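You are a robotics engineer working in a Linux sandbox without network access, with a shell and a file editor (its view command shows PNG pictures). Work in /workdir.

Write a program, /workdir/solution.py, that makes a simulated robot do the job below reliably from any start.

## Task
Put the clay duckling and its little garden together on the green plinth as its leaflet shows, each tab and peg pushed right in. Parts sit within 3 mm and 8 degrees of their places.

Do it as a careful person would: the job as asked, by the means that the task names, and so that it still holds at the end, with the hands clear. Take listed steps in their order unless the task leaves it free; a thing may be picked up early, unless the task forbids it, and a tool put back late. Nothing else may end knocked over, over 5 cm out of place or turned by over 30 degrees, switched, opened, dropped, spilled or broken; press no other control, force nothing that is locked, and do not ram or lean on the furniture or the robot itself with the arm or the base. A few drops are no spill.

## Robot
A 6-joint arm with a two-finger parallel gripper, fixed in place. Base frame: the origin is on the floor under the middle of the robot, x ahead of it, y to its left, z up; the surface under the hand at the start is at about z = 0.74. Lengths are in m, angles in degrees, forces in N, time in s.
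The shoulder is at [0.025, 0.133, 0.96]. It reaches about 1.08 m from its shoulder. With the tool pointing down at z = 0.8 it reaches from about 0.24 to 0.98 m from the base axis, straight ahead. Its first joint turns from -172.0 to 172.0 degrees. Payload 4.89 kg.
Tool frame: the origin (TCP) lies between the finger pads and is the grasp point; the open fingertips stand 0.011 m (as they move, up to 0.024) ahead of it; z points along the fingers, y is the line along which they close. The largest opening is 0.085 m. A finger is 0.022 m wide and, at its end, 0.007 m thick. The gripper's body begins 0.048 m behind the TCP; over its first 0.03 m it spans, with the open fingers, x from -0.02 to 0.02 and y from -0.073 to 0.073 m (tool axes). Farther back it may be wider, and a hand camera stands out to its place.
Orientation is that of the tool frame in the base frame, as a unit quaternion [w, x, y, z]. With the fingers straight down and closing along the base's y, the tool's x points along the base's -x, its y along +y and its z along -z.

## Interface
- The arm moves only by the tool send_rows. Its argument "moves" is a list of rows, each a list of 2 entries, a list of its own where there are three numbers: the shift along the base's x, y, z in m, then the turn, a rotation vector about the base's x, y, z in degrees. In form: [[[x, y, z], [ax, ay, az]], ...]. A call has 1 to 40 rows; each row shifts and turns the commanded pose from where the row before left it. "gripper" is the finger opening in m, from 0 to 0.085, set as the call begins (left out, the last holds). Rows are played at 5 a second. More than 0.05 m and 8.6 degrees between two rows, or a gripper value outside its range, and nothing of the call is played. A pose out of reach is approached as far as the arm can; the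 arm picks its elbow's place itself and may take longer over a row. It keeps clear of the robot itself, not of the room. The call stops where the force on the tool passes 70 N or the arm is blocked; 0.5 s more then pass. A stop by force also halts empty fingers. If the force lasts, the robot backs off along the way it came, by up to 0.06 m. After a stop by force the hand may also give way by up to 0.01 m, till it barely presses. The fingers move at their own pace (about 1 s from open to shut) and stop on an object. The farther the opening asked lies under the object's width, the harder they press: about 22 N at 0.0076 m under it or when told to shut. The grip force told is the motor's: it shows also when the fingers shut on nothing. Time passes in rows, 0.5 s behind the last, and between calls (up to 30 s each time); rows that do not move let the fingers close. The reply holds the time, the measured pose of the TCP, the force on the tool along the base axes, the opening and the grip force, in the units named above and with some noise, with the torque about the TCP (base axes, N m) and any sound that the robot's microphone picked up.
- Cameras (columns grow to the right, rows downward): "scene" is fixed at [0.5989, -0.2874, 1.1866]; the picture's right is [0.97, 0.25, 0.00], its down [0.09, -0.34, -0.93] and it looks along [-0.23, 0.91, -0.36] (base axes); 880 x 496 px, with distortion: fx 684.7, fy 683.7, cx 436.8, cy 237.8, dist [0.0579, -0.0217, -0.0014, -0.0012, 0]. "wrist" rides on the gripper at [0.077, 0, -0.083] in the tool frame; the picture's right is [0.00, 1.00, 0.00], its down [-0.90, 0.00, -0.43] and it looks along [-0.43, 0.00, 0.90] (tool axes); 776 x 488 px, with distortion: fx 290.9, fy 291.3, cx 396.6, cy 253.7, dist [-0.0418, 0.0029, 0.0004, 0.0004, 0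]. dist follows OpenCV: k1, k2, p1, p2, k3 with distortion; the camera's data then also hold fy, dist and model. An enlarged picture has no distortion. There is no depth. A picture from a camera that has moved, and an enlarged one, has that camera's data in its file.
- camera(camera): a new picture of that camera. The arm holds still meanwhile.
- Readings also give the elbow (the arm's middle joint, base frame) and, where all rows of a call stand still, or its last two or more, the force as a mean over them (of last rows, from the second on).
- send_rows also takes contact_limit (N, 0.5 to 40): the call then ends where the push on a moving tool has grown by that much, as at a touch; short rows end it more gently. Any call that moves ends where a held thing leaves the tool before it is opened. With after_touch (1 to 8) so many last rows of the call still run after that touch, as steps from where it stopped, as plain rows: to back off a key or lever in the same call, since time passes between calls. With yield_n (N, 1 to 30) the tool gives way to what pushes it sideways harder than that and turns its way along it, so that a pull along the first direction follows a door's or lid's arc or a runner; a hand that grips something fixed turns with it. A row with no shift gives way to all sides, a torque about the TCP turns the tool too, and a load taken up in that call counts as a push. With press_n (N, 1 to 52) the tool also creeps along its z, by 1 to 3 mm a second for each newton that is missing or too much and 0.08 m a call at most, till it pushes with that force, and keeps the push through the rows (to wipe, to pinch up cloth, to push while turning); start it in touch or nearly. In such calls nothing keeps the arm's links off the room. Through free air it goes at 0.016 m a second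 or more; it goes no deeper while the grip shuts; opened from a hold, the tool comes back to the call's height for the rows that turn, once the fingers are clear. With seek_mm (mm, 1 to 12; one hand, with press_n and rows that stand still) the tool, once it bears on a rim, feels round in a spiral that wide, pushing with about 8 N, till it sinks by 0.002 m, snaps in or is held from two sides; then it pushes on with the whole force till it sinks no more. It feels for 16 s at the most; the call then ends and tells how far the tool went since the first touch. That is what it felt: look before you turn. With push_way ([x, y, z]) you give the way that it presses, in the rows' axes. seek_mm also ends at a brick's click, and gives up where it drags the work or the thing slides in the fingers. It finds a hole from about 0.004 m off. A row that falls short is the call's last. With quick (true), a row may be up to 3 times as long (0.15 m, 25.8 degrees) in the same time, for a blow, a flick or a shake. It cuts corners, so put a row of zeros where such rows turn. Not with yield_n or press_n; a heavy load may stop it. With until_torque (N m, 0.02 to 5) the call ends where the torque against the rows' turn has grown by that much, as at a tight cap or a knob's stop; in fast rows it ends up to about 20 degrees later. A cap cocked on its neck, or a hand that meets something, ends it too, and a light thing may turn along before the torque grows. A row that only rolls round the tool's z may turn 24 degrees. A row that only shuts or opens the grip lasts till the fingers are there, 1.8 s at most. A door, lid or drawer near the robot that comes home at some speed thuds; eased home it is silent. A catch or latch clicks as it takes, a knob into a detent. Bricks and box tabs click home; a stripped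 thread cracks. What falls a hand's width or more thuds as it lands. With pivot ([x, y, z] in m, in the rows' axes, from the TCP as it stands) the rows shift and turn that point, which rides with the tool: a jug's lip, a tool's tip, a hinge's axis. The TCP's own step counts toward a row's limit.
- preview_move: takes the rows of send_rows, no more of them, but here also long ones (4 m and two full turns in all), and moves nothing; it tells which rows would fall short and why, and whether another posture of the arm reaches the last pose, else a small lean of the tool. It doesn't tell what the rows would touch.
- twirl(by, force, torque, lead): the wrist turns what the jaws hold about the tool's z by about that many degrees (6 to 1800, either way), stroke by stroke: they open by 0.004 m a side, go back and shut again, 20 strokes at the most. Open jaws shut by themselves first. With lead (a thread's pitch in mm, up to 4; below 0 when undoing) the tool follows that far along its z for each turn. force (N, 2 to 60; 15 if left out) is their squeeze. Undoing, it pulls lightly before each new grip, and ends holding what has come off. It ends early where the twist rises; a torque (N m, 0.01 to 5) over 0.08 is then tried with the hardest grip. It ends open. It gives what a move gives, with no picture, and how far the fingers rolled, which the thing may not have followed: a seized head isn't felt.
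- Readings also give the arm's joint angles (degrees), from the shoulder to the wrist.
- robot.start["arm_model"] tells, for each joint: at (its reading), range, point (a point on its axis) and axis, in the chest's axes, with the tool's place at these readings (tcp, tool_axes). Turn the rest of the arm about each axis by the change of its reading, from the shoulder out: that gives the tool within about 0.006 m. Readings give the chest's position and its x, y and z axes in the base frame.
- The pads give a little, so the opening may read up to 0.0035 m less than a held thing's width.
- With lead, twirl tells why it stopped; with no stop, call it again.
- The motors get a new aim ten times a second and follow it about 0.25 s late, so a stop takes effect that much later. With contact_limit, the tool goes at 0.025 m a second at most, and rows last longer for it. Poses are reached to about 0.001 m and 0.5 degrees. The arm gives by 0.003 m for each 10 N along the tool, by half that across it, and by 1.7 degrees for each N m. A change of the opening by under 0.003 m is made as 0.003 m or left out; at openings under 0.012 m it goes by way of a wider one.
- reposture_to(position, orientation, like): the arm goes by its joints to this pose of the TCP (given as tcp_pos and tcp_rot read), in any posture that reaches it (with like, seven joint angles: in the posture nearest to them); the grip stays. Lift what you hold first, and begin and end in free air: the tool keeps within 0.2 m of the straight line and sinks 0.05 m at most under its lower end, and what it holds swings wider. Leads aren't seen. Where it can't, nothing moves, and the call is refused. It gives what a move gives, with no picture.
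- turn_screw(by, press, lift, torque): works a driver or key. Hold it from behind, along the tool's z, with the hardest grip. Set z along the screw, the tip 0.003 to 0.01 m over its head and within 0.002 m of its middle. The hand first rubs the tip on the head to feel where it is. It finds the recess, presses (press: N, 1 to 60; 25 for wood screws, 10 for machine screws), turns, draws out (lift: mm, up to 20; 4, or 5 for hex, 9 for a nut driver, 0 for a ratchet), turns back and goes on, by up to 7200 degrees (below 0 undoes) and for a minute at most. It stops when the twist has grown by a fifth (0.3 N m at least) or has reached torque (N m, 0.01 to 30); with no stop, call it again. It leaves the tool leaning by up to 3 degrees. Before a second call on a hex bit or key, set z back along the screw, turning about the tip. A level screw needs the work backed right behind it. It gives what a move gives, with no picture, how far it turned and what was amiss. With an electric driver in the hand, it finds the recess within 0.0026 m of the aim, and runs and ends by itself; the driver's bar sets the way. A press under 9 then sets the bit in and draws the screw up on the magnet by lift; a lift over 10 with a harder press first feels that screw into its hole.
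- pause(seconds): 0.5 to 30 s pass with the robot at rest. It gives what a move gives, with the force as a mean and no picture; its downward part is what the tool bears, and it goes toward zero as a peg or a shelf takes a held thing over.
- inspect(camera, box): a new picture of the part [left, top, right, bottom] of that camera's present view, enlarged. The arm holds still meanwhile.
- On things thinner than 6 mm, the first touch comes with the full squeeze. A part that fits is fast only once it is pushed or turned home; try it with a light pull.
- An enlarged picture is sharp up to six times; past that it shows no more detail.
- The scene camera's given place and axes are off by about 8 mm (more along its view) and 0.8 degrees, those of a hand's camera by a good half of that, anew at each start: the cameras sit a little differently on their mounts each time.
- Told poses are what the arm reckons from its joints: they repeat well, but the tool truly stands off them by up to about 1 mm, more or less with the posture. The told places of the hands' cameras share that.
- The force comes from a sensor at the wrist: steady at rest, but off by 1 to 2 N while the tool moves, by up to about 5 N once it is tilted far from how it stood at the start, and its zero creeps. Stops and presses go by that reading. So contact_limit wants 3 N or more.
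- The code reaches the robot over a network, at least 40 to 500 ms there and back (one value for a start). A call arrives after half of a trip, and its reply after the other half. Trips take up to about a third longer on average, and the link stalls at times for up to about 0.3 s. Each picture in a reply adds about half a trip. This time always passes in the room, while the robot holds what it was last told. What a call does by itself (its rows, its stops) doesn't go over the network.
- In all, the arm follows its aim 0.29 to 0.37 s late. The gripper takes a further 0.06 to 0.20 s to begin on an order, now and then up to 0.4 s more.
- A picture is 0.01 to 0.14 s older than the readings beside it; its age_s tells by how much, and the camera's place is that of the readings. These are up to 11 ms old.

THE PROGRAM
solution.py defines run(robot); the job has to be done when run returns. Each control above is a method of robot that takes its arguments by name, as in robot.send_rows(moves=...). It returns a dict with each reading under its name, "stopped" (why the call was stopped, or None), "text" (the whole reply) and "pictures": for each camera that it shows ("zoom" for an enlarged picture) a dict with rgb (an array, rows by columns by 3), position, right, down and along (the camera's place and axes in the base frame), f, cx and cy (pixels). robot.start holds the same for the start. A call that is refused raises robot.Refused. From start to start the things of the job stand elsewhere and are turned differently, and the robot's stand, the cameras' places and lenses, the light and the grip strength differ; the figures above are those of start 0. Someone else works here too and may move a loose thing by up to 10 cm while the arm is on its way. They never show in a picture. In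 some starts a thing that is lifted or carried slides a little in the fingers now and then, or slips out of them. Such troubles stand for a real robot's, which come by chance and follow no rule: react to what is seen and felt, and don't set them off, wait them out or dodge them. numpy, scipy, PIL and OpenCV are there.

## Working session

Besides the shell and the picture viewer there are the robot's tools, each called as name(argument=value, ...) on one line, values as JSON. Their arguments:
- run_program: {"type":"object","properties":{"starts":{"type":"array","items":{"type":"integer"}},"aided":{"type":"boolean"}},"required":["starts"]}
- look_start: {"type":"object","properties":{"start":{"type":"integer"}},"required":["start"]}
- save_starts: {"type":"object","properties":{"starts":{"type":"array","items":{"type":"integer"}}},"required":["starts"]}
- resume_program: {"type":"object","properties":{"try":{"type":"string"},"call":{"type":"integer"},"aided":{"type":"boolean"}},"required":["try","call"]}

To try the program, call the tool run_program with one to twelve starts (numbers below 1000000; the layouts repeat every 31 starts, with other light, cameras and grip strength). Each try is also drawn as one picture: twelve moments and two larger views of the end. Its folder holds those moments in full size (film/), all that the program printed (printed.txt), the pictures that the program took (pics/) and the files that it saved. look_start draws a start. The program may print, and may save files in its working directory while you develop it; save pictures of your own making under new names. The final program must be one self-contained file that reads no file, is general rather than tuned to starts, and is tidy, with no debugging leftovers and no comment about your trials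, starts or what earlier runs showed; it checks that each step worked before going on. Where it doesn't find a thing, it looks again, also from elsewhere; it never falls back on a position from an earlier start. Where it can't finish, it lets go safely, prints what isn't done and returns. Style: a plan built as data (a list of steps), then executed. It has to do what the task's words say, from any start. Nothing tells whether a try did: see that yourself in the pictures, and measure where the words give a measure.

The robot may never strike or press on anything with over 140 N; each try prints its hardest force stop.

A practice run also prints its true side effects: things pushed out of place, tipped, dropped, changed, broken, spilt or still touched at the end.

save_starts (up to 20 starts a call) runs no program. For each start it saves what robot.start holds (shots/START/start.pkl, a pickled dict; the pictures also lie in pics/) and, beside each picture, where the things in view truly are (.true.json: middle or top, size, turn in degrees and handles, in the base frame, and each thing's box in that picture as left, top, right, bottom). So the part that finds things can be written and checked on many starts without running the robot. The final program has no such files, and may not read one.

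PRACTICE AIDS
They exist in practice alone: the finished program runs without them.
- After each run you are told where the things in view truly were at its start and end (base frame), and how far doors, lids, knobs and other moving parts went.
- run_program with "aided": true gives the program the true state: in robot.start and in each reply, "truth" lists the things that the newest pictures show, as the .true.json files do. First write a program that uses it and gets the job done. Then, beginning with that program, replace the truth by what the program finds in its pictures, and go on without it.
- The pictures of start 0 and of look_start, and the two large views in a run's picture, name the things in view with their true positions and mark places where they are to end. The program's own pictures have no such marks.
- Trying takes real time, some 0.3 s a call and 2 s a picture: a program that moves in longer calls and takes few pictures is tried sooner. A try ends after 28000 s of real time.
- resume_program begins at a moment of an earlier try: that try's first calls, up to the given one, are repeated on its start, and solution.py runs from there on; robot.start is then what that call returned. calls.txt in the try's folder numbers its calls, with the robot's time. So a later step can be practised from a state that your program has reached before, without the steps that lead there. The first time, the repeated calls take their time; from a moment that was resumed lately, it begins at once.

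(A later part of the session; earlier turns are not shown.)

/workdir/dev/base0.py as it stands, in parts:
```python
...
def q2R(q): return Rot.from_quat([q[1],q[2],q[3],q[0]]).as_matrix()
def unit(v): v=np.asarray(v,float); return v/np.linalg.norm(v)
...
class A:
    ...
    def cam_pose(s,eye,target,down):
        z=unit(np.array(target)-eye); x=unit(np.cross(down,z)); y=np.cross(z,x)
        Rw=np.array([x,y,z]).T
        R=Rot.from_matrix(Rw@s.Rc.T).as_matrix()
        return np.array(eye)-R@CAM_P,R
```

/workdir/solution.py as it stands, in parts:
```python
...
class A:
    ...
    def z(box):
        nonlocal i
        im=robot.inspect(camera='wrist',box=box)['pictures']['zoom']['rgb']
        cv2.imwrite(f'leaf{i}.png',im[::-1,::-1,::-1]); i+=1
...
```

View /tmp/m0.png

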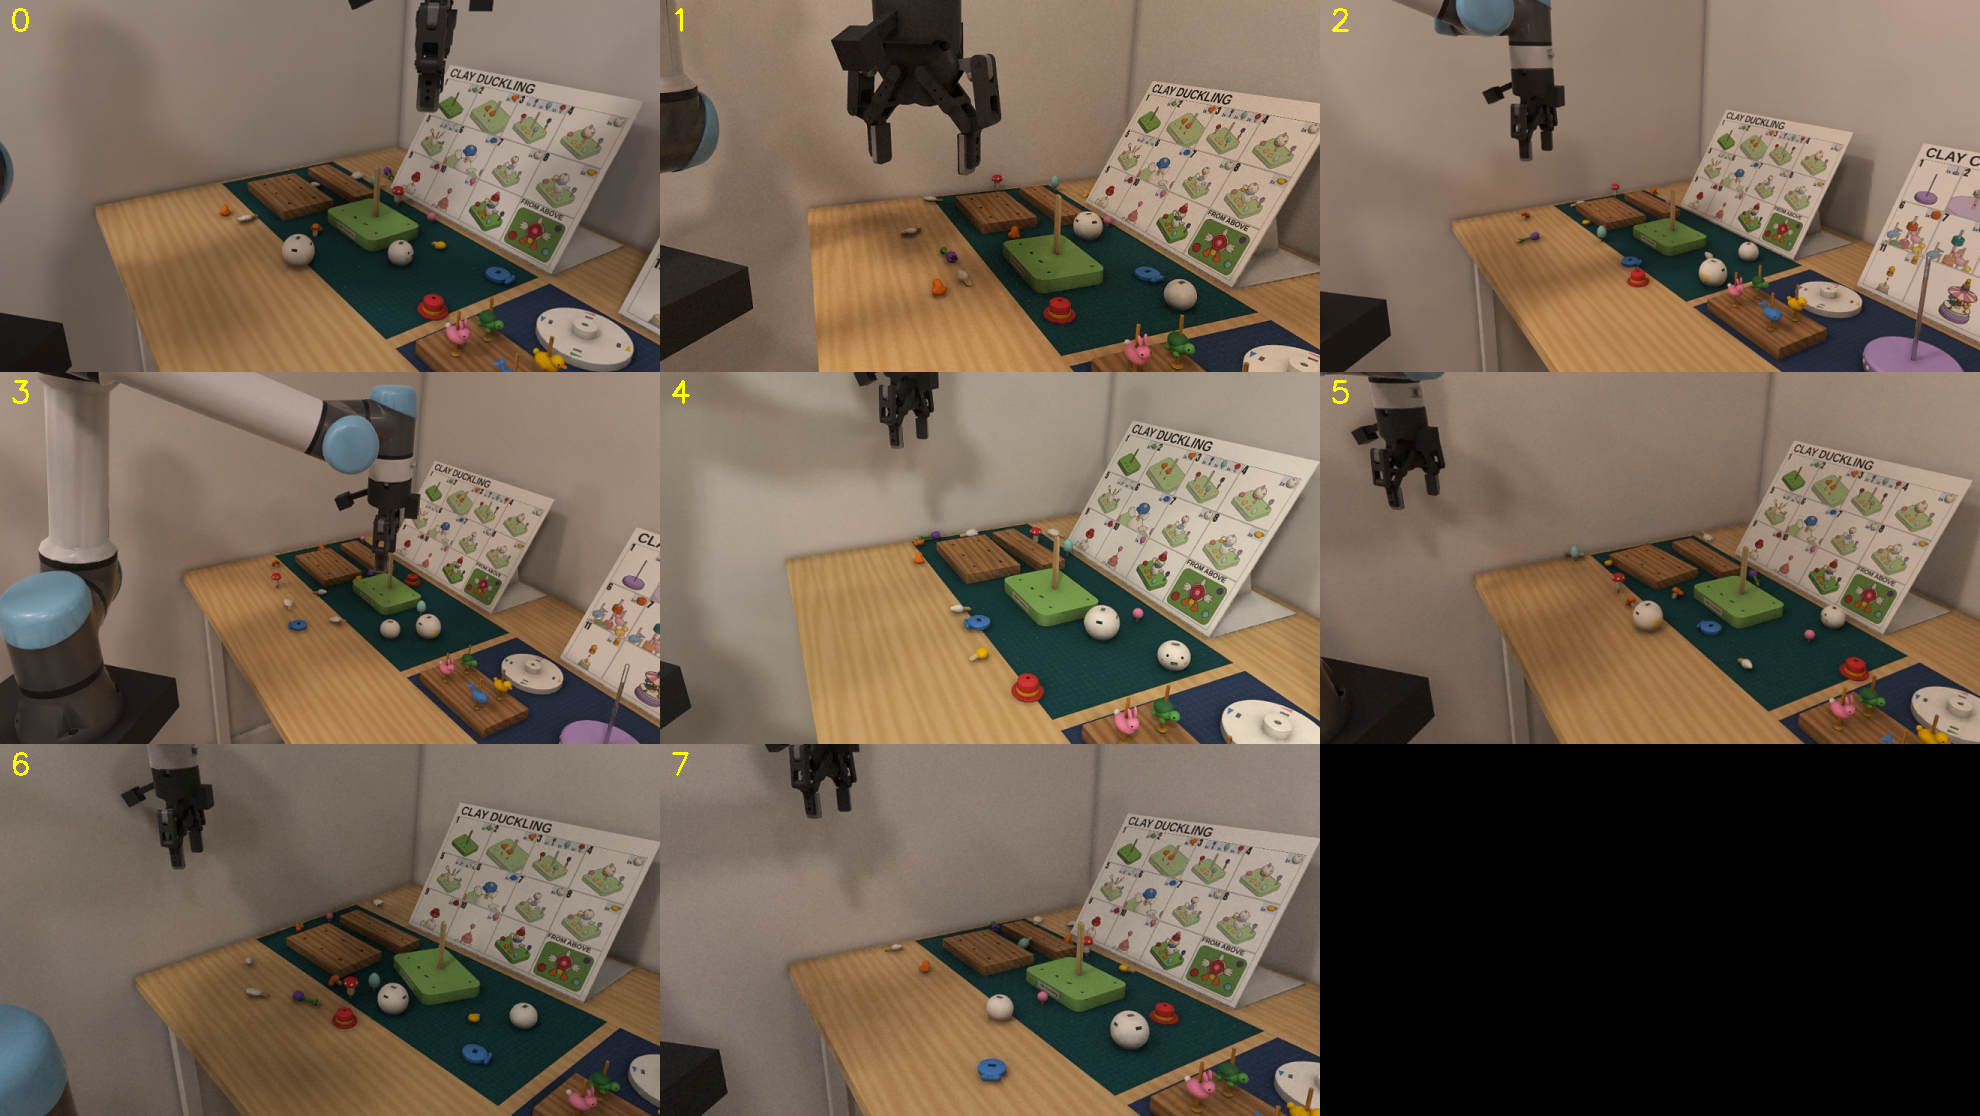

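View /tmp/m1.png

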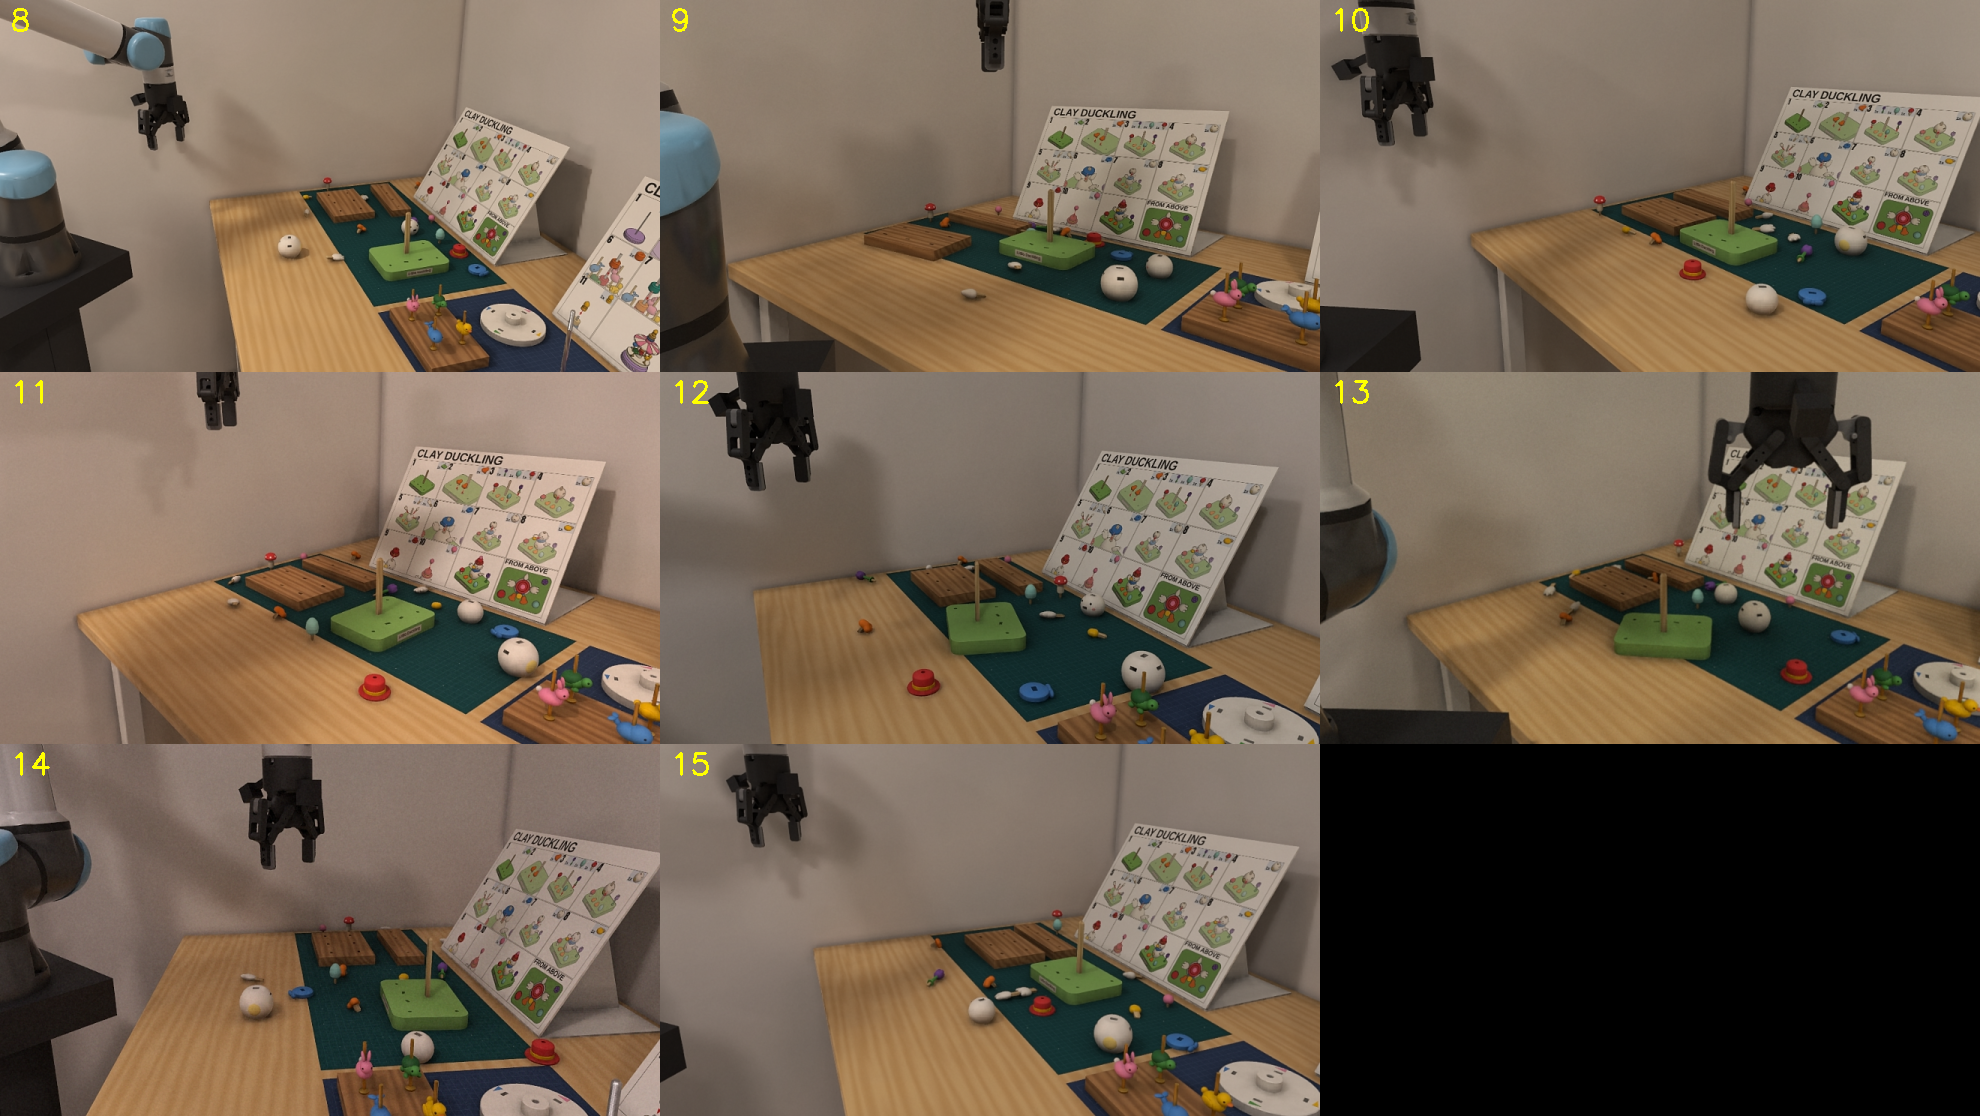

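```bash
cd /workdir; cat > dev/kin0.py <<'E'
def rot(axis,deg): return Rot.from_rotvec(np.radians(deg)*unit(axis)).as_matrix()
SH=np.array([0.06,0,0.96])
def ik(p,R):
    w=p-0.242*R[:,2]-SH
    r=np.hypot(w[0],w[1])
    if r<0.2: return None
    q1=np.arctan2(w[1],w[0])-np.arcsin(0.134/r)
    c,s=np.cos(q1),np.sin(q1)
    B=np.array([[c,-s,0],[s,c,0],[0,0,1]])
    Rl=B.T@R; z=Rl[:,2]; wl=B.T@w
    q6=np.arccos(np.clip(z[1],-1,1))
    phi=np.arctan2(-z[0],-z[2])
    ax=np.array([np.cos(phi),0,-np.sin(phi)])
    q7=np.arctan2(Rl[:,1]@ax,-Rl[:,0]@ax)
    w1=wl-0.1*ax
    d=np.hypot(w1[0],w1[2])
    ce=(d*d-0.425**2-0.392**2)/(2*0.425*0.392)
    if abs(ce)>1: return None
    q4=np.arccos(ce)
    q2=np.arctan2(w1[0],w1[2])-np.arctan2(0.392*np.sin(q4),0.425+0.392*ce)
    return np.degrees([q1,q2,q4,q2+q4-phi,q6,q7])
E
cat dev/base0.py dev/kin0.py > /tmp/t.py; cat >> /tmp/t.py <<'E'
for s in range(16):
    d=pickle.load(open(f'shots/{s}/start.pkl','rb'))
    print(np.round(ik(np.array(d['tcp_pos']),q2R(d['tcp_rot'])),1),d['joint angles'],d['chest position'],d['arm_model']['point'][0],d['arm_model']['range'][0])
    w=d['pictures']['wrist']; R=q2R(d['tcp_rot']); print('    ',np.round(R.T@(w['position']-d['tcp_pos']),4),np.round(R.T@w['along'],4),w['f'],w['fy'],w['cx'],w['cy'],w['dist'],w['rgb'].shape)
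print(ik(np.array([0.5526, 0.6138, 0.9918]),q2R([0.261, -0.368, 0.887, 0.104])))
E
python3 /tmp/t.py
```

```text
[14.9 10.4 89.  99.5 90.  14.9] [14.9, 10.4, 0.0, 89.0, 99.5, 90.1, 14.9] [0.0, -0.0, 0.9599] [0.06, 0.0, 0.0] [-170.0, 170.0]
     [ 0.0765 -0.0005 -0.0836] [-4.320e-01  2.000e-04  9.019e-01] 290.9 291.3 396.6 253.7 [-0.0418  0.0029  0.0004  0.0004  0.    ] (488, 776, 3)
[-99.    7.3 103.7 111.   89.9 -99. ] [-99.0, 7.3, 0.0, 103.7, 111.0, 89.9, -99.0] [0.0001, -0.0001, 0.9598] [0.06, 0.0, 0.0] [-170.0, 170.0]
     [ 0.0759 -0.0003 -0.0837] [-0.4301  0.0023  0.9028] 290.9 291.3 396.6 253.7 [-0.0418  0.0029  0.0004  0.0004  0.    ] (488, 776, 3)
[ 40.   -3.7 115.7 112.   90.1  39.7] [39.9, -3.7, 0.0, 115.8, 112.0, 90.1, 39.7] [-0.0001, 0.0001, 0.9599] [0.06, 0.0, 0.0] [-170.0, 170.0]
     [ 0.0762 -0.0004 -0.0834] [-4.308e-01 -5.000e-04  9.025e-01] 290.9 291.3 396.6 253.7 [-0.0418  0.0029  0.0004  0.0004  0.    ] (488, 776, 3)
[ 24.7  10.3 102.2 112.5  90.   24.6] [24.6, 10.3, 0.0, 102.3, 112.5, 90.0, 24.6] [0.0001, -0.0, 0.9601] [0.06, 0.0, 0.0] [-170.0, 170.0]
     [ 0.0765 -0.0003 -0.0837] [-4.307e-01  1.000e-04  9.025e-01] 290.9 291.3 396.6 253.7 [-0.0418  0.0029  0.0004  0.0004  0.    ] (488, 776, 3)
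[ 58.9  15.8  91.3 107.1  90.   58.9] [58.9, 15.8, 0.0, 91.3, 107.1, 90.0, 58.9] [-0.0002, -0.0001, 0.9599] [0.06, 0.0, 0.0] [-170.0, 170.0]
     [ 0.077   0.0008 -0.0832] [-4.302e-01  1.000e-04  9.027e-01] 290.9 291.3 396.6 253.7 [-0.0418  0.0029  0.0004  0.0004  0.    ] (488, 776, 3)
[ 83.6 -10.4 126.8 116.4  90.   83.6] [83.6, -10.4, 0.0, 126.8, 116.4, 90.0, 83.6] [-0.0, -0.0001, 0.96] [0.06, 0.0, 0.0] [-170.0, 170.0]
     [ 0.0775 -0.0001 -0.0836] [-0.4296 -0.0013  0.903 ] 290.9 291.3 396.6 253.7 [-0.0418  0.0029  0.0004  0.0004  0.    ] (488, 776, 3)
[ 80.3  10.9 100.7 111.5  90.   80.3] [80.3, 10.9, 0.0, 100.6, 111.5, 90.0, 80.3] [-0.0, 0.0, 0.9599] [0.06, 0.0, 0.0] [-170.0, 170.0]
     [ 0.0772  0.0007 -0.0833] [-0.4304 -0.0013  0.9026] 290.9 291.3 396.6 253.7 [-0.0418  0.0029  0.0004  0.0004  0.    ] (488, 776, 3)
[ 57.5  -9.2 110.3 101.1  89.9  57.5] [57.5, -9.2, 0.0, 110.2, 101.1, 89.9, 57.4] [-0.0001, -0.0001, 0.9601] [0.06, 0.0, 0.0] [-170.0, 170.0]
     [ 0.0762 -0.0006 -0.0834] [-4.312e-01 -1.000e-04  9.023e-01] 290.9 291.3 396.6 253.7 [-0.0418  0.0029  0.0004  0.0004  0.    ] (488, 776, 3)
[ 72.4 -12.4 128.1 115.7  90.   72.4] [72.4, -12.3, 0.0, 128.1, 115.7, 90.0, 72.4] [0.0, 0.0001, 0.96] [0.06, 0.0, 0.0] [-170.0, 170.0]
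     [ 0.0768 -0.0005 -0.0835] [-4.292e-01 -3.000e-04  9.033e-01] 290.9 291.3 396.6 253.7 [-0.0418  0.0029  0.0004  0.0004  0.    ] (488, 776, 3)
[ 27.6 -15.8 112.4  96.5  90.   27.6] [27.6, -15.8, 0.0, 112.4, 96.5, 90.1, 27.5] [0.0001, -0.0001, 0.9602] [0.06, 0.0, 0.0] [-170.0, 170.0]
     [ 0.0773 -0.0006 -0.0834] [-0.4303 -0.0021  0.9026] 290.9 291.3 396.6 253.7 [-0.0418  0.0029  0.0004  0.0004  0.    ] (488, 776, 3)
[ 77.7 -11.5 127.4 116.   90.   77.7] [77.7, -11.5, 0.0, 127.4, 115.9, 90.0, 77.7] [-0.0001, 0.0, 0.9599] [0.06, 0.0, 0.0] [-170.0, 170.0]
     [ 0.0773  0.0007 -0.0834] [-4.308e-01  2.000e-04  9.025e-01] 290.9 291.3 396.6 253.7 [-0.0418  0.0029  0.0004  0.0004  0.    ] (488, 776, 3)
[60.1  8.6 89.  97.6 90.  60.1] [60.1, 8.6, 0.0, 89.0, 97.6, 90.0, 60.1] [0.0001, 0.0001, 0.96] [0.06, 0.0, 0.0] [-170.0, 170.0]
     [ 0.0775  0.0002 -0.0835] [-0.4298  0.0019  0.9029] 290.9 291.3 396.6 253.7 [-0.0418  0.0029  0.0004  0.0004  0.    ] (488, 776, 3)
[ 51.5  -5.2 116.  110.8  90.1  51.7] [51.5, -5.2, 0.0, 115.9, 110.8, 90.0, 51.6] [0.0001, 0.0002, 0.96] [0.06, 0.0, 0.0] [-170.0, 170.0]
     [ 0.0762 -0.0006 -0.0837] [-0.4287  0.0019  0.9036] 290.9 291.3 396.6 253.7 [-0.0418  0.0029  0.0004  0.0004  0.    ] (488, 776, 3)
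[-91.8   4.3 103.5 107.8  90.  -91.6] [-91.8, 4.3, 0.0, 103.5, 107.8, 90.0, -91.7] [-0.0001, -0.0, 0.9601] [0.06, 0.0, 0.0] [-170.0, 170.0]
     [ 0.0763 -0.     -0.0834] [-0.4296 -0.0025  0.903 ] 290.9 291.3 396.6 253.7 [-0.0418  0.0029  0.0004  0.0004  0.    ] (488, 776, 3)
[ 30.3  -4.2 117.7 113.4  90.   30.3] [30.3, -4.2, 0.0, 117.7, 113.4, 90.0, 30.3] [0.0001, 0.0001, 0.96] [0.06, 0.0, 0.0] [-170.0, 170.0]
     [ 0.0762  0.0002 -0.0833] [-0.4296 -0.0011  0.903 ] 290.9 291.3 396.6 253.7 [-0.0418  0.0029  0.0004  0.0004  0.    ] (488, 776, 3)
[ 77.8  -1.4 112.4 111.   90.   77.8] [77.8, -1.4, 0.0, 112.4, 111.0, 90.0, 77.9] [-0.0002, 0.0001, 0.9599] [0.06, 0.0, 0.0] [-170.0, 170.0]
     [ 0.0777 -0.0002 -0.0833] [-4.299e-01 -6.000e-04  9.029e-01] 290.9 291.3 396.6 253.7 [-0.0418  0.0029  0.0004  0.0004  0.    ] (488, 776, 3)
[ 40.88010432  30.26791659  87.93529235 150.77374095  88.17987392
  -3.65344833]
```

```bash
cd /workdir; cat >> dev/kin0.py <<'E'
LIM=np.array([[-168,168],[-93,110],[8,160],[-60,268],[15,165],[-172,172]])
def fk(q):
    q1,q2,q4,q5,q6,q7=np.radians(q)
    phi=q2+q4-q5
    c,s=np.cos(q1),np.sin(q1)
    B=np.array([[c,-s,0],[s,c,0],[0,0,1]])
    ax=np.array([np.cos(phi),0,-np.sin(phi)])
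    z=np.array([-np.sin(phi)*np.sin(q6),np.cos(q6),-np.cos(phi)*np.sin(q6)])
    x0=-ax; y0=np.cross(z,x0)
    x=x0*np.cos(q7)+y0*np.sin(q7); y=np.cross(z,x)
    w=np.array([0.425*np.sin(q2)+0.392*np.sin(q2+q4),0.134,0.425*np.cos(q2)+0.392*np.cos(q2+q4)])+0.1*ax
    return SH+B@(w+0.242*z), B@np.array([x,y,z]).T
def okq(q): return q is not None and (q>LIM[:,0]).all() and (q<LIM[:,1]).all()
def jgo(a,p,R,**k):
    q0=ik(a.p,a.R); q1=ik(p,R)
    n=2
    while True:
        P=[fk(q0+(q1-q0)*t) for t in np.linspace(0,1,n)]
        P[0]=(a.p,a.R); P[-1]=(p,R)
        rows=[[list(P[i+1][0]-P[i][0]),list(Rot.from_matrix(P[i+1][1]@P[i][1].T).as_rotvec(degrees=True))] for i in range(n-1)]
        if all(np.linalg.norm(r[0])<0.045 and np.linalg.norm(r[1])<8.3 for r in rows): break
        n+=1
    rows+=[[[0,0,0],[0,0,0]]]*2
    while rows:
        a.last=a.r.send_rows(moves=rows[:40],**k); rows=rows[40:]
    a.p=p; a.R=R; l=a.last
    print('jgo',np.round(p,4),'err',np.round((np.array(l['tcp_pos'])-p)*1000,1),np.round(Rot.from_matrix(q2R(l['tcp_rot'])@R.T).as_rotvec(degrees=True),2),l['stopped'],l['joint angles'],l['force'],l['t'])
    return l
E
cat dev/base0.py dev/kin0.py > /tmp/t.py; cat >> /tmp/t.py <<'E'
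q=np.array([30,20,80,120,70,-50.]); print(ik(*fk(q)))
E
python3 /tmp/t.py
cat dev/base0.py dev/kin0.py > solution.py; cat >> solution.py <<'E'
import os
def run(robot):
    a=A(robot)
    print(os.cpu_count(), os.getcwd())
    T=robot.start['truth']
    v=np.array([.7071,.7071,0]); u=np.array([.7071,-.7071,0])
    out=[]
    def safe(p,R):
        pts=[p+R@np.array(x) for x in ([0,0.05,0.02],[0,-0.05,0.02],[0.1,0,-0.09],[0,0.075,-0.05],[0,-0.075,-0.05],[0,0,-0.242],[0,0,-0.15])]
        for i,x in enumerate(pts):
            m=0.07 if i>=5 else 0.02
            if x[2]<0.79+m: return False
            if x@v>0.90+(x[2]-0.74)*0.55-m and x[2]<1.02+m: return False
            if np.hypot(x[0]-0.46,x[1]-0.6)<0.05+m and x[2]<0.87+m: return False
        return True
    def view(name,t,az,el,dist,half,tag=''):
        t=np.array(t)
        e=np.array([np.cos(np.radians(az))*np.cos(np.radians(el)),np.sin(np.radians(az))*np.cos(np.radians(el)),np.sin(np.radians(el))])
        h=np.array([np.cos(np.radians(az)),np.sin(np.radians(az)),0])
        for roll in (0,45,-45,90,-90,180):
            p,R=a.cam_pose(t+e*dist,t,rot(e,roll)@(-h if el>80 else np.array([0,0,1.])))
            if okq(ik(p,R)) and safe(p,R): break
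        else:
            print('skip',name,az,el); return
        if a.p[2]<0.95: jgo(a,a.p+[0,0,0.95-a.p[2]],a.R) if okq(ik(a.p+[0,0,0.95-a.p[2]],a.R)) else None
        ph=np.array([p[0],p[1],max(p[2],0.95)])
        if okq(ik(ph,R)): jgo(a,ph,R)
        l=jgo(a,p,R)
        w=half/dist*291
        r=robot.inspect(camera='wrist',box=[396.6-w*1.59,253.7-w,396.6+w*1.59,253.7+w])
        out.append(dict(name=name,az=az,el=el,pic=r['pictures']['zoom'],tcp=l['tcp_pos'],rot=l['tcp_rot'],q=l['joint angles'],cmd=(p,R)))
    t0=time.time()
    for k,t in enumerate(T):
        n=t['name']
        if 'bunny' in n: continue
        big='plinth' in n
        c=np.array(t['centre']); 
        if big: c[2]=0.78
        half=0.095 if big else max(0.026,max(t['size'])*0.62)
        for az,el in ((225,89),(225,35),(135,40),(315,40),(45,55),(180,60)):
            view(n+str(k),c,az,el,0.25 if big else 0.19,half)
        print(n,time.time()-t0)
    pickle.dump(out,open('views.pkl','wb'))
E
```

```text
[ 30.  20.  80. 120.  70. -50.]
```

run_program(starts=[0], aided=true)

```text
start 0: the program ran to its end; ended at 395 s after 177 calls; force stops 0; side effects: none; picture: runs/006_start0/film.png
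truly, at the start (base frame, m): green plinth middle [0.46, 0.582, 0.802], turned -44.0 degrees; duckling foot middle [0.161, 0.567, 0.748], turned 44.0 degrees; duckling foot middle [0.363, 0.532, 0.748], turned -175.0 degrees; clay toadstool middle [0.495, 0.694, 0.762], turned -17.0 degrees; clay tulip middle [0.455, 0.853, 0.747], turned -157.0 degrees; egg ornament middle [0.435, 0.768, 0.76], turned -144.0 degrees; duckling body middle [0.363, 0.427, 0.763], turned -88.0 degrees; duckling wing middle [0.218, 0.555, 0.746], turned -28.0 degrees; duckling wing middle [0.376, 0.829, 0.746], turned 129.0 degrees; duckling tail middle [0.295, 0.747, 0.746], turned 77.0 degrees; bow collar middle [0.687, 0.46, 0.745], turned 59.0 degrees; duckling head middle [0.529, 0.471, 0.758], turned 77.0 degrees; duckling beak middle [0.587, 0.537, 0.745], turned 45.0 degrees; duckling hat middle [0.591, 0.345, 0.751], turned -173.0 degrees; hat bobble middle [0.569, 0.629, 0.752], turned -154.0 degrees; carousel bunny middle [0.623, 0.237, 0.786], turned -45.0 degrees
truly, at the end (base frame, m): green plinth middle [0.46, 0.582, 0.802], turned -44.0 degrees; duckling foot middle [0.161, 0.567, 0.748], turned 44.0 degrees; duckling foot middle [0.363, 0.532, 0.748], turned -175.0 degrees; clay toadstool middle [0.495, 0.694, 0.762], turned -17.0 degrees; clay tulip middle [0.455, 0.853, 0.747], turned -157.0 degrees; egg ornament middle [0.435, 0.768, 0.76], turned -144.0 degrees; duckling body middle [0.363, 0.427, 0.763], turned -88.0 degrees; duckling wing middle [0.218, 0.555, 0.746], turned -28.0 degrees; duckling wing middle [0.376, 0.829, 0.746], turned 129.0 degrees; duckling tail middle [0.295, 0.747, 0.746], turned 77.0 degrees; bow collar middle [0.687, 0.46,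 0.745], turned 59.0 degrees; duckling head middle [0.529, 0.471, 0.758], turned 77.0 degrees; duckling beak middle [0.587, 0.537, 0.745], turned 45.0 degrees; duckling hat middle [0.591, 0.345, 0.751], turned -173.0 degrees; hat bobble middle [0.569, 0.629, 0.752], turned -154.0 degrees; duckling leaflet middle [0.684, 0.701, 0.873], turned -45.0 degrees
-0.6] 338.9
jgo [0.5619 0.3741 0.8292] err [ 1.2  0.5 -0.9] [0.12 0.14 0.05] None [33.3, 32.7, 0.0, 102.4, 140.3, 113.5, 77.2] [-0.3, -0.7, -0.4] 340.8
jgo [0.5619 0.3741 0.95  ] err [ 0.8 -0.  -1. ] [0.12 0.14 0.05] None [33.2, 22.7, 0.0, 96.5, 124.4, 113.5, 77.2] [-0.5, -0.9, -0.3] 343.3
jgo [0.6201 0.3159 0.95  ] err [ 1.2  0.1 -0.7] [ 0.09  0.19 -0.24] None [9.8, 28.3, 0.0, 82.5, 96.1, 70.2, -127.6] [0.5, 0.8, 0.1] 349.4
jgo [0.6201 0.3159 0.8292] err [ 1.5  0.2 -0.6] [ 0.09  0.19 -0.24] None [9.8, 36.1, 0.0, 89.7, 111.1, 70.2, -127.6] [0.7, 0.9, -0.5] 351.3
jgo [0.6201 0.3159 0.95  ] err [ 1.   0.4 -1. ] [ 0.09  0.19 -0.24] None [9.8, 28.3, 0.0, 82.6, 96.2, 70.2, -127.6] [0.8, 0.4, -0.6] 353.7
jgo [0.6049 0.3589 0.95  ] err [ 1.1  0.1 -0.9] [0.21 0.11 0.04] None [22.7, 29.4, 0.0, 79.5, 100.3, 93.3, 157.9] [0.7, -0.1, -0.4] 361.9
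jgo [0.6049 0.3589 0.8372] err [ 1.3  0.1 -0.8] [0.21 0.12 0.19] None [22.7, 36.2, 0.0, 86.7, 114.3, 93.3, 157.8] [0.4, 0.0, 0.0] 363.8
jgo [0.6049 0.3589 0.95  ] err [ 1.3 -0.3 -0.6] [0.21 0.12 0.19] None [22.7, 29.4, 0.0, 79.5, 100.3, 93.3, 157.8] [0.3, 0.1, -0.2] 366.2
jgo [0.579 0.345 0.95 ] err [ 1.1 -0.1 -0.5] [0.   0.16 0.  ] None [21.8, 19.9, 0.0, 96.6, 120.3, 91.5, 21.8] [0.6, -0.2, -0.2] 370.9
jgo [0.579  0.345  0.8385] err [ 0.9  0.  -0.8] [ 0.    0.16 -0.11] None [21.8, 28.5, 0.0, 103.3, 135.5, 91.5, 21.8] [-0.1, 0.1, -0.1] 372.8
duckling hat 364.33868050575256
jgo [0.579 0.345 0.95 ] err [ 1.4  0.3 -0.6] [ 0.    0.16 -0.11] None [21.8, 20.0, 0.0, 96.6, 120.3, 91.5, 21.8] [0.0, 0.0, -0.3] 375.2
jgo [0.6014 0.628  0.8342] err [ 1.3  0.  -1. ] [ 0.15 -0.04  0.16] None [35.5, 71.1, 0.0, 20.4, 71.2, 75.2, 32.5] [0.7, 0.7, -0.6] 378.3
skip hat bobble14 225 35
skip hat bobble14 135 40
jgo [0.5981 0.5999 0.95  ] err [ 1.1  0.2 -0.6] [-0.17  0.03  0.03] None [31.5, 47.1, 0.0, 53.0, 94.0, 66.5, -104.8] [0.7, 0.8, -0.7] 383.6
jgo [0.5981 0.5999 0.8302] err [ 1.5  0.3 -0.7] [-0.17  0.03  0.03] None [31.5, 52.7, 0.0, 60.8, 107.5, 66.5, -104.8] [0.8, 0.6, -0.6] 385.5
skip hat bobble14 45 55
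jgo [0.5981 0.5999 0.95  ] err [ 1.1  0.1 -0.8] [-0.17  0.03  0.03] None [31.5, 47.1, 0.0, 53.0, 94.0, 66.5, -104.8] [0.8, 1.2, -0.5] 387.9
jgo [0.557 0.629 0.95 ] err [ 1.3  0.3 -0.5] [-0.01  0.05  0.23] None [42.9, 44.2, 0.0, 57.5, 104.8, 93.0, 42.7] [0.4, -0.1, -0.2] 392.6
jgo [0.557  0.629  0.8395] err [ 1.6  0.3 -0.6] [-0.01  0.05  0.23] None [42.9, 49.5, 0.0, 64.8, 117.5, 93.0, 42.7] [0.3, 0.0, 0.3] 394.5
hat bobble 384.59768080711365
```

```bash
cd /workdir; head -12 runs/006_start0/printed.txt; grep -c skip runs/006_start0/printed.txt; python3 - <<'E'
import pickle,cv2,numpy as np
V=pickle.load(open('runs/006_start0/views.pkl','rb'))
print(len(V))
from collections import OrderedDict
g=OrderedDict()
for v in V: g.setdefault(v['name'],[]).append(v)
for n,l in g.items(): print(n,[(v['az'],v['el']) for v in l], l[0]['pic']['f'])
import os; os.makedirs('/tmp/v',exist_ok=True)
for n,l in g.items():
    ims=[v['pic']['rgb'][:,100:676,::-1] if 'plinth' not in n else v['pic']['rgb'][:,:,::-1] for v in l]
    while len(ims)%3: ims.append(np.zeros_like(ims[0]))
    cv2.imwrite('/tmp/v/'+n.replace(' ','_')+'.png',np.vstack([np.hstack(ims[i:i+3]) for i in range(0,len(ims),3)]))
E
ls /tmp/v
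```

```text
2 /workdir/runs/006_start0
jgo [0.4818 0.6038 0.95  ] err [-0.1 -0.2  0.4] [-0.06 -0.1   0.17] None [44.7, 53.7, 0.0, 36.2, 65.2, 90.3, -0.4] [0.2, 0.1, 0.5] 3.2
jgo [0.4818 0.6038 0.9224] err [-0.2 -0.3  0.8] [-0.06 -0.1   0.17] None [44.7, 53.9, 0.0, 39.9, 69.1, 90.3, -0.4] [0.2, 0.5, 0.5] 4.7
jgo [0.4818 0.6038 0.95  ] err [-0.  -0.2  0. ] [-0.06 -0.1   0.17] None [44.7, 53.7, 0.0, 36.3, 65.3, 90.3, -0.4] [0.6, 0.4, -0.3] 6.7
jgo [0.3914 0.5134 0.95  ] err [-0.5 -0.2  0.3] [-0.01  0.04  0.13] None [44.4, 13.2, 0.0, 118.5, 161.0, 89.7, -0.7] [0.5, -0.3, 0.2] 9.4
jgo [0.3914 0.5134 0.8887] err [-0.3  0.  -0.1] [-0.02  0.07  0.08] None [44.4, 20.3, 0.0, 121.4, 170.9, 89.7, -0.6] [-0.2, -0.1, 0.2] 11.1
jgo [0.3914 0.5134 0.95  ] err [-0.4 -0.1  0.2] [-0.02  0.07  0.08] None [44.4, 13.3, 0.0, 118.5, 161.0, 89.7, -0.6] [0.0, 0.3, -0.2] 13.3
jgo [0.3984 0.6436 0.95  ] err [-0.1  0.5  0.4] [-0.05  0.09  0.14] None [59.3, 40.1, 0.0, 65.0, 98.7, 113.4, 105.6] [-0.8, -0.7, -0.3] 17.2
jgo [0.3984 0.6436 0.8967] err [-0.1  0.3  0.4] [-0.05  0.09  0.14] None [59.3, 42.6, 0.0, 69.0, 105.1, 113.4, 105.6] [-0.9, -0.5, 0.3] 18.9
jgo [0.3984 0.6436 0.95  ] err [0.  0.3 0.8] [-0.05  0.09  0.14] None [59.3, 40.1, 0.0, 65.1, 98.7, 113.4, 105.6] [-0.3, -0.4, -0.5] 21.1
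jgo [0.5216 0.5204 0.95  ] err [-0.1 -0.4  0.7] [ 0.29 -0.04 -0.05] None [29.1, 30.9, 0.0, 80.3, 104.2, 66.6, -107.4] [0.4, 1.1, -0.3] 27.3
jgo [0.5216 0.5204 0.8967] err [-0.4 -0.6  0.6] [ 0.04 -0.06 -0.01] None [29.1, 33.9, 0.0, 84.0, 110.9, 66.6, -107.3] [0.8, 1.1, 0.3] 29.0
43
47
green plinth0 [(225, 89), (225, 35), (135, 40), (315, 40), (45, 55), (180, 60)] 627.9
duckling foot1 [(225, 89), (45, 55), (180, 60)] 1777.7
duckling foot2 [(225, 89), (180, 60)] 1777.7
clay toadstool3 [(225, 89), (135, 40)] 1657.0
clay tulip4 [(225, 89)] 1327.1
egg ornament5 [(225, 89), (135, 40), (315, 40), (180, 60)] 1777.7
duckling body6 [(225, 89), (225, 35), (135, 40), (315, 40), (180, 60)] 1404.8
duckling wing7 [(225, 89), (45, 55), (180, 60)] 1618.1
duckling wing8 [(180, 60)] 1618.1
duckling tail9 [(225, 89), (45, 55), (180, 60)] 1777.7
bow collar10 [(45, 55), (180, 60)] 1734.0
duckling head11 [(225, 89), (225, 35), (315, 40), (45, 55), (180, 60)] 1734.0
duckling beak12 [(45, 55), (180, 60)] 1777.7
duckling hat13 [(225, 89), (135, 40), (315, 40), (45, 55), (180, 60)] 1692.4
hat bobble14 [(225, 89), (315, 40), (180, 60)] 1777.7
bow_collar10.png
clay_toadstool3.png
clay_tulip4.png
duckling_beak12.png
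duckling_body6.png
duckling_foot1.png
duckling_foot2.png
duckling_hat13.png
duckling_head11.png
duckling_tail9.png
duckling_wing7.png
duckling_wing8.png
egg_ornament5.png
green_plinth0.png
hat_bobble14.png
```

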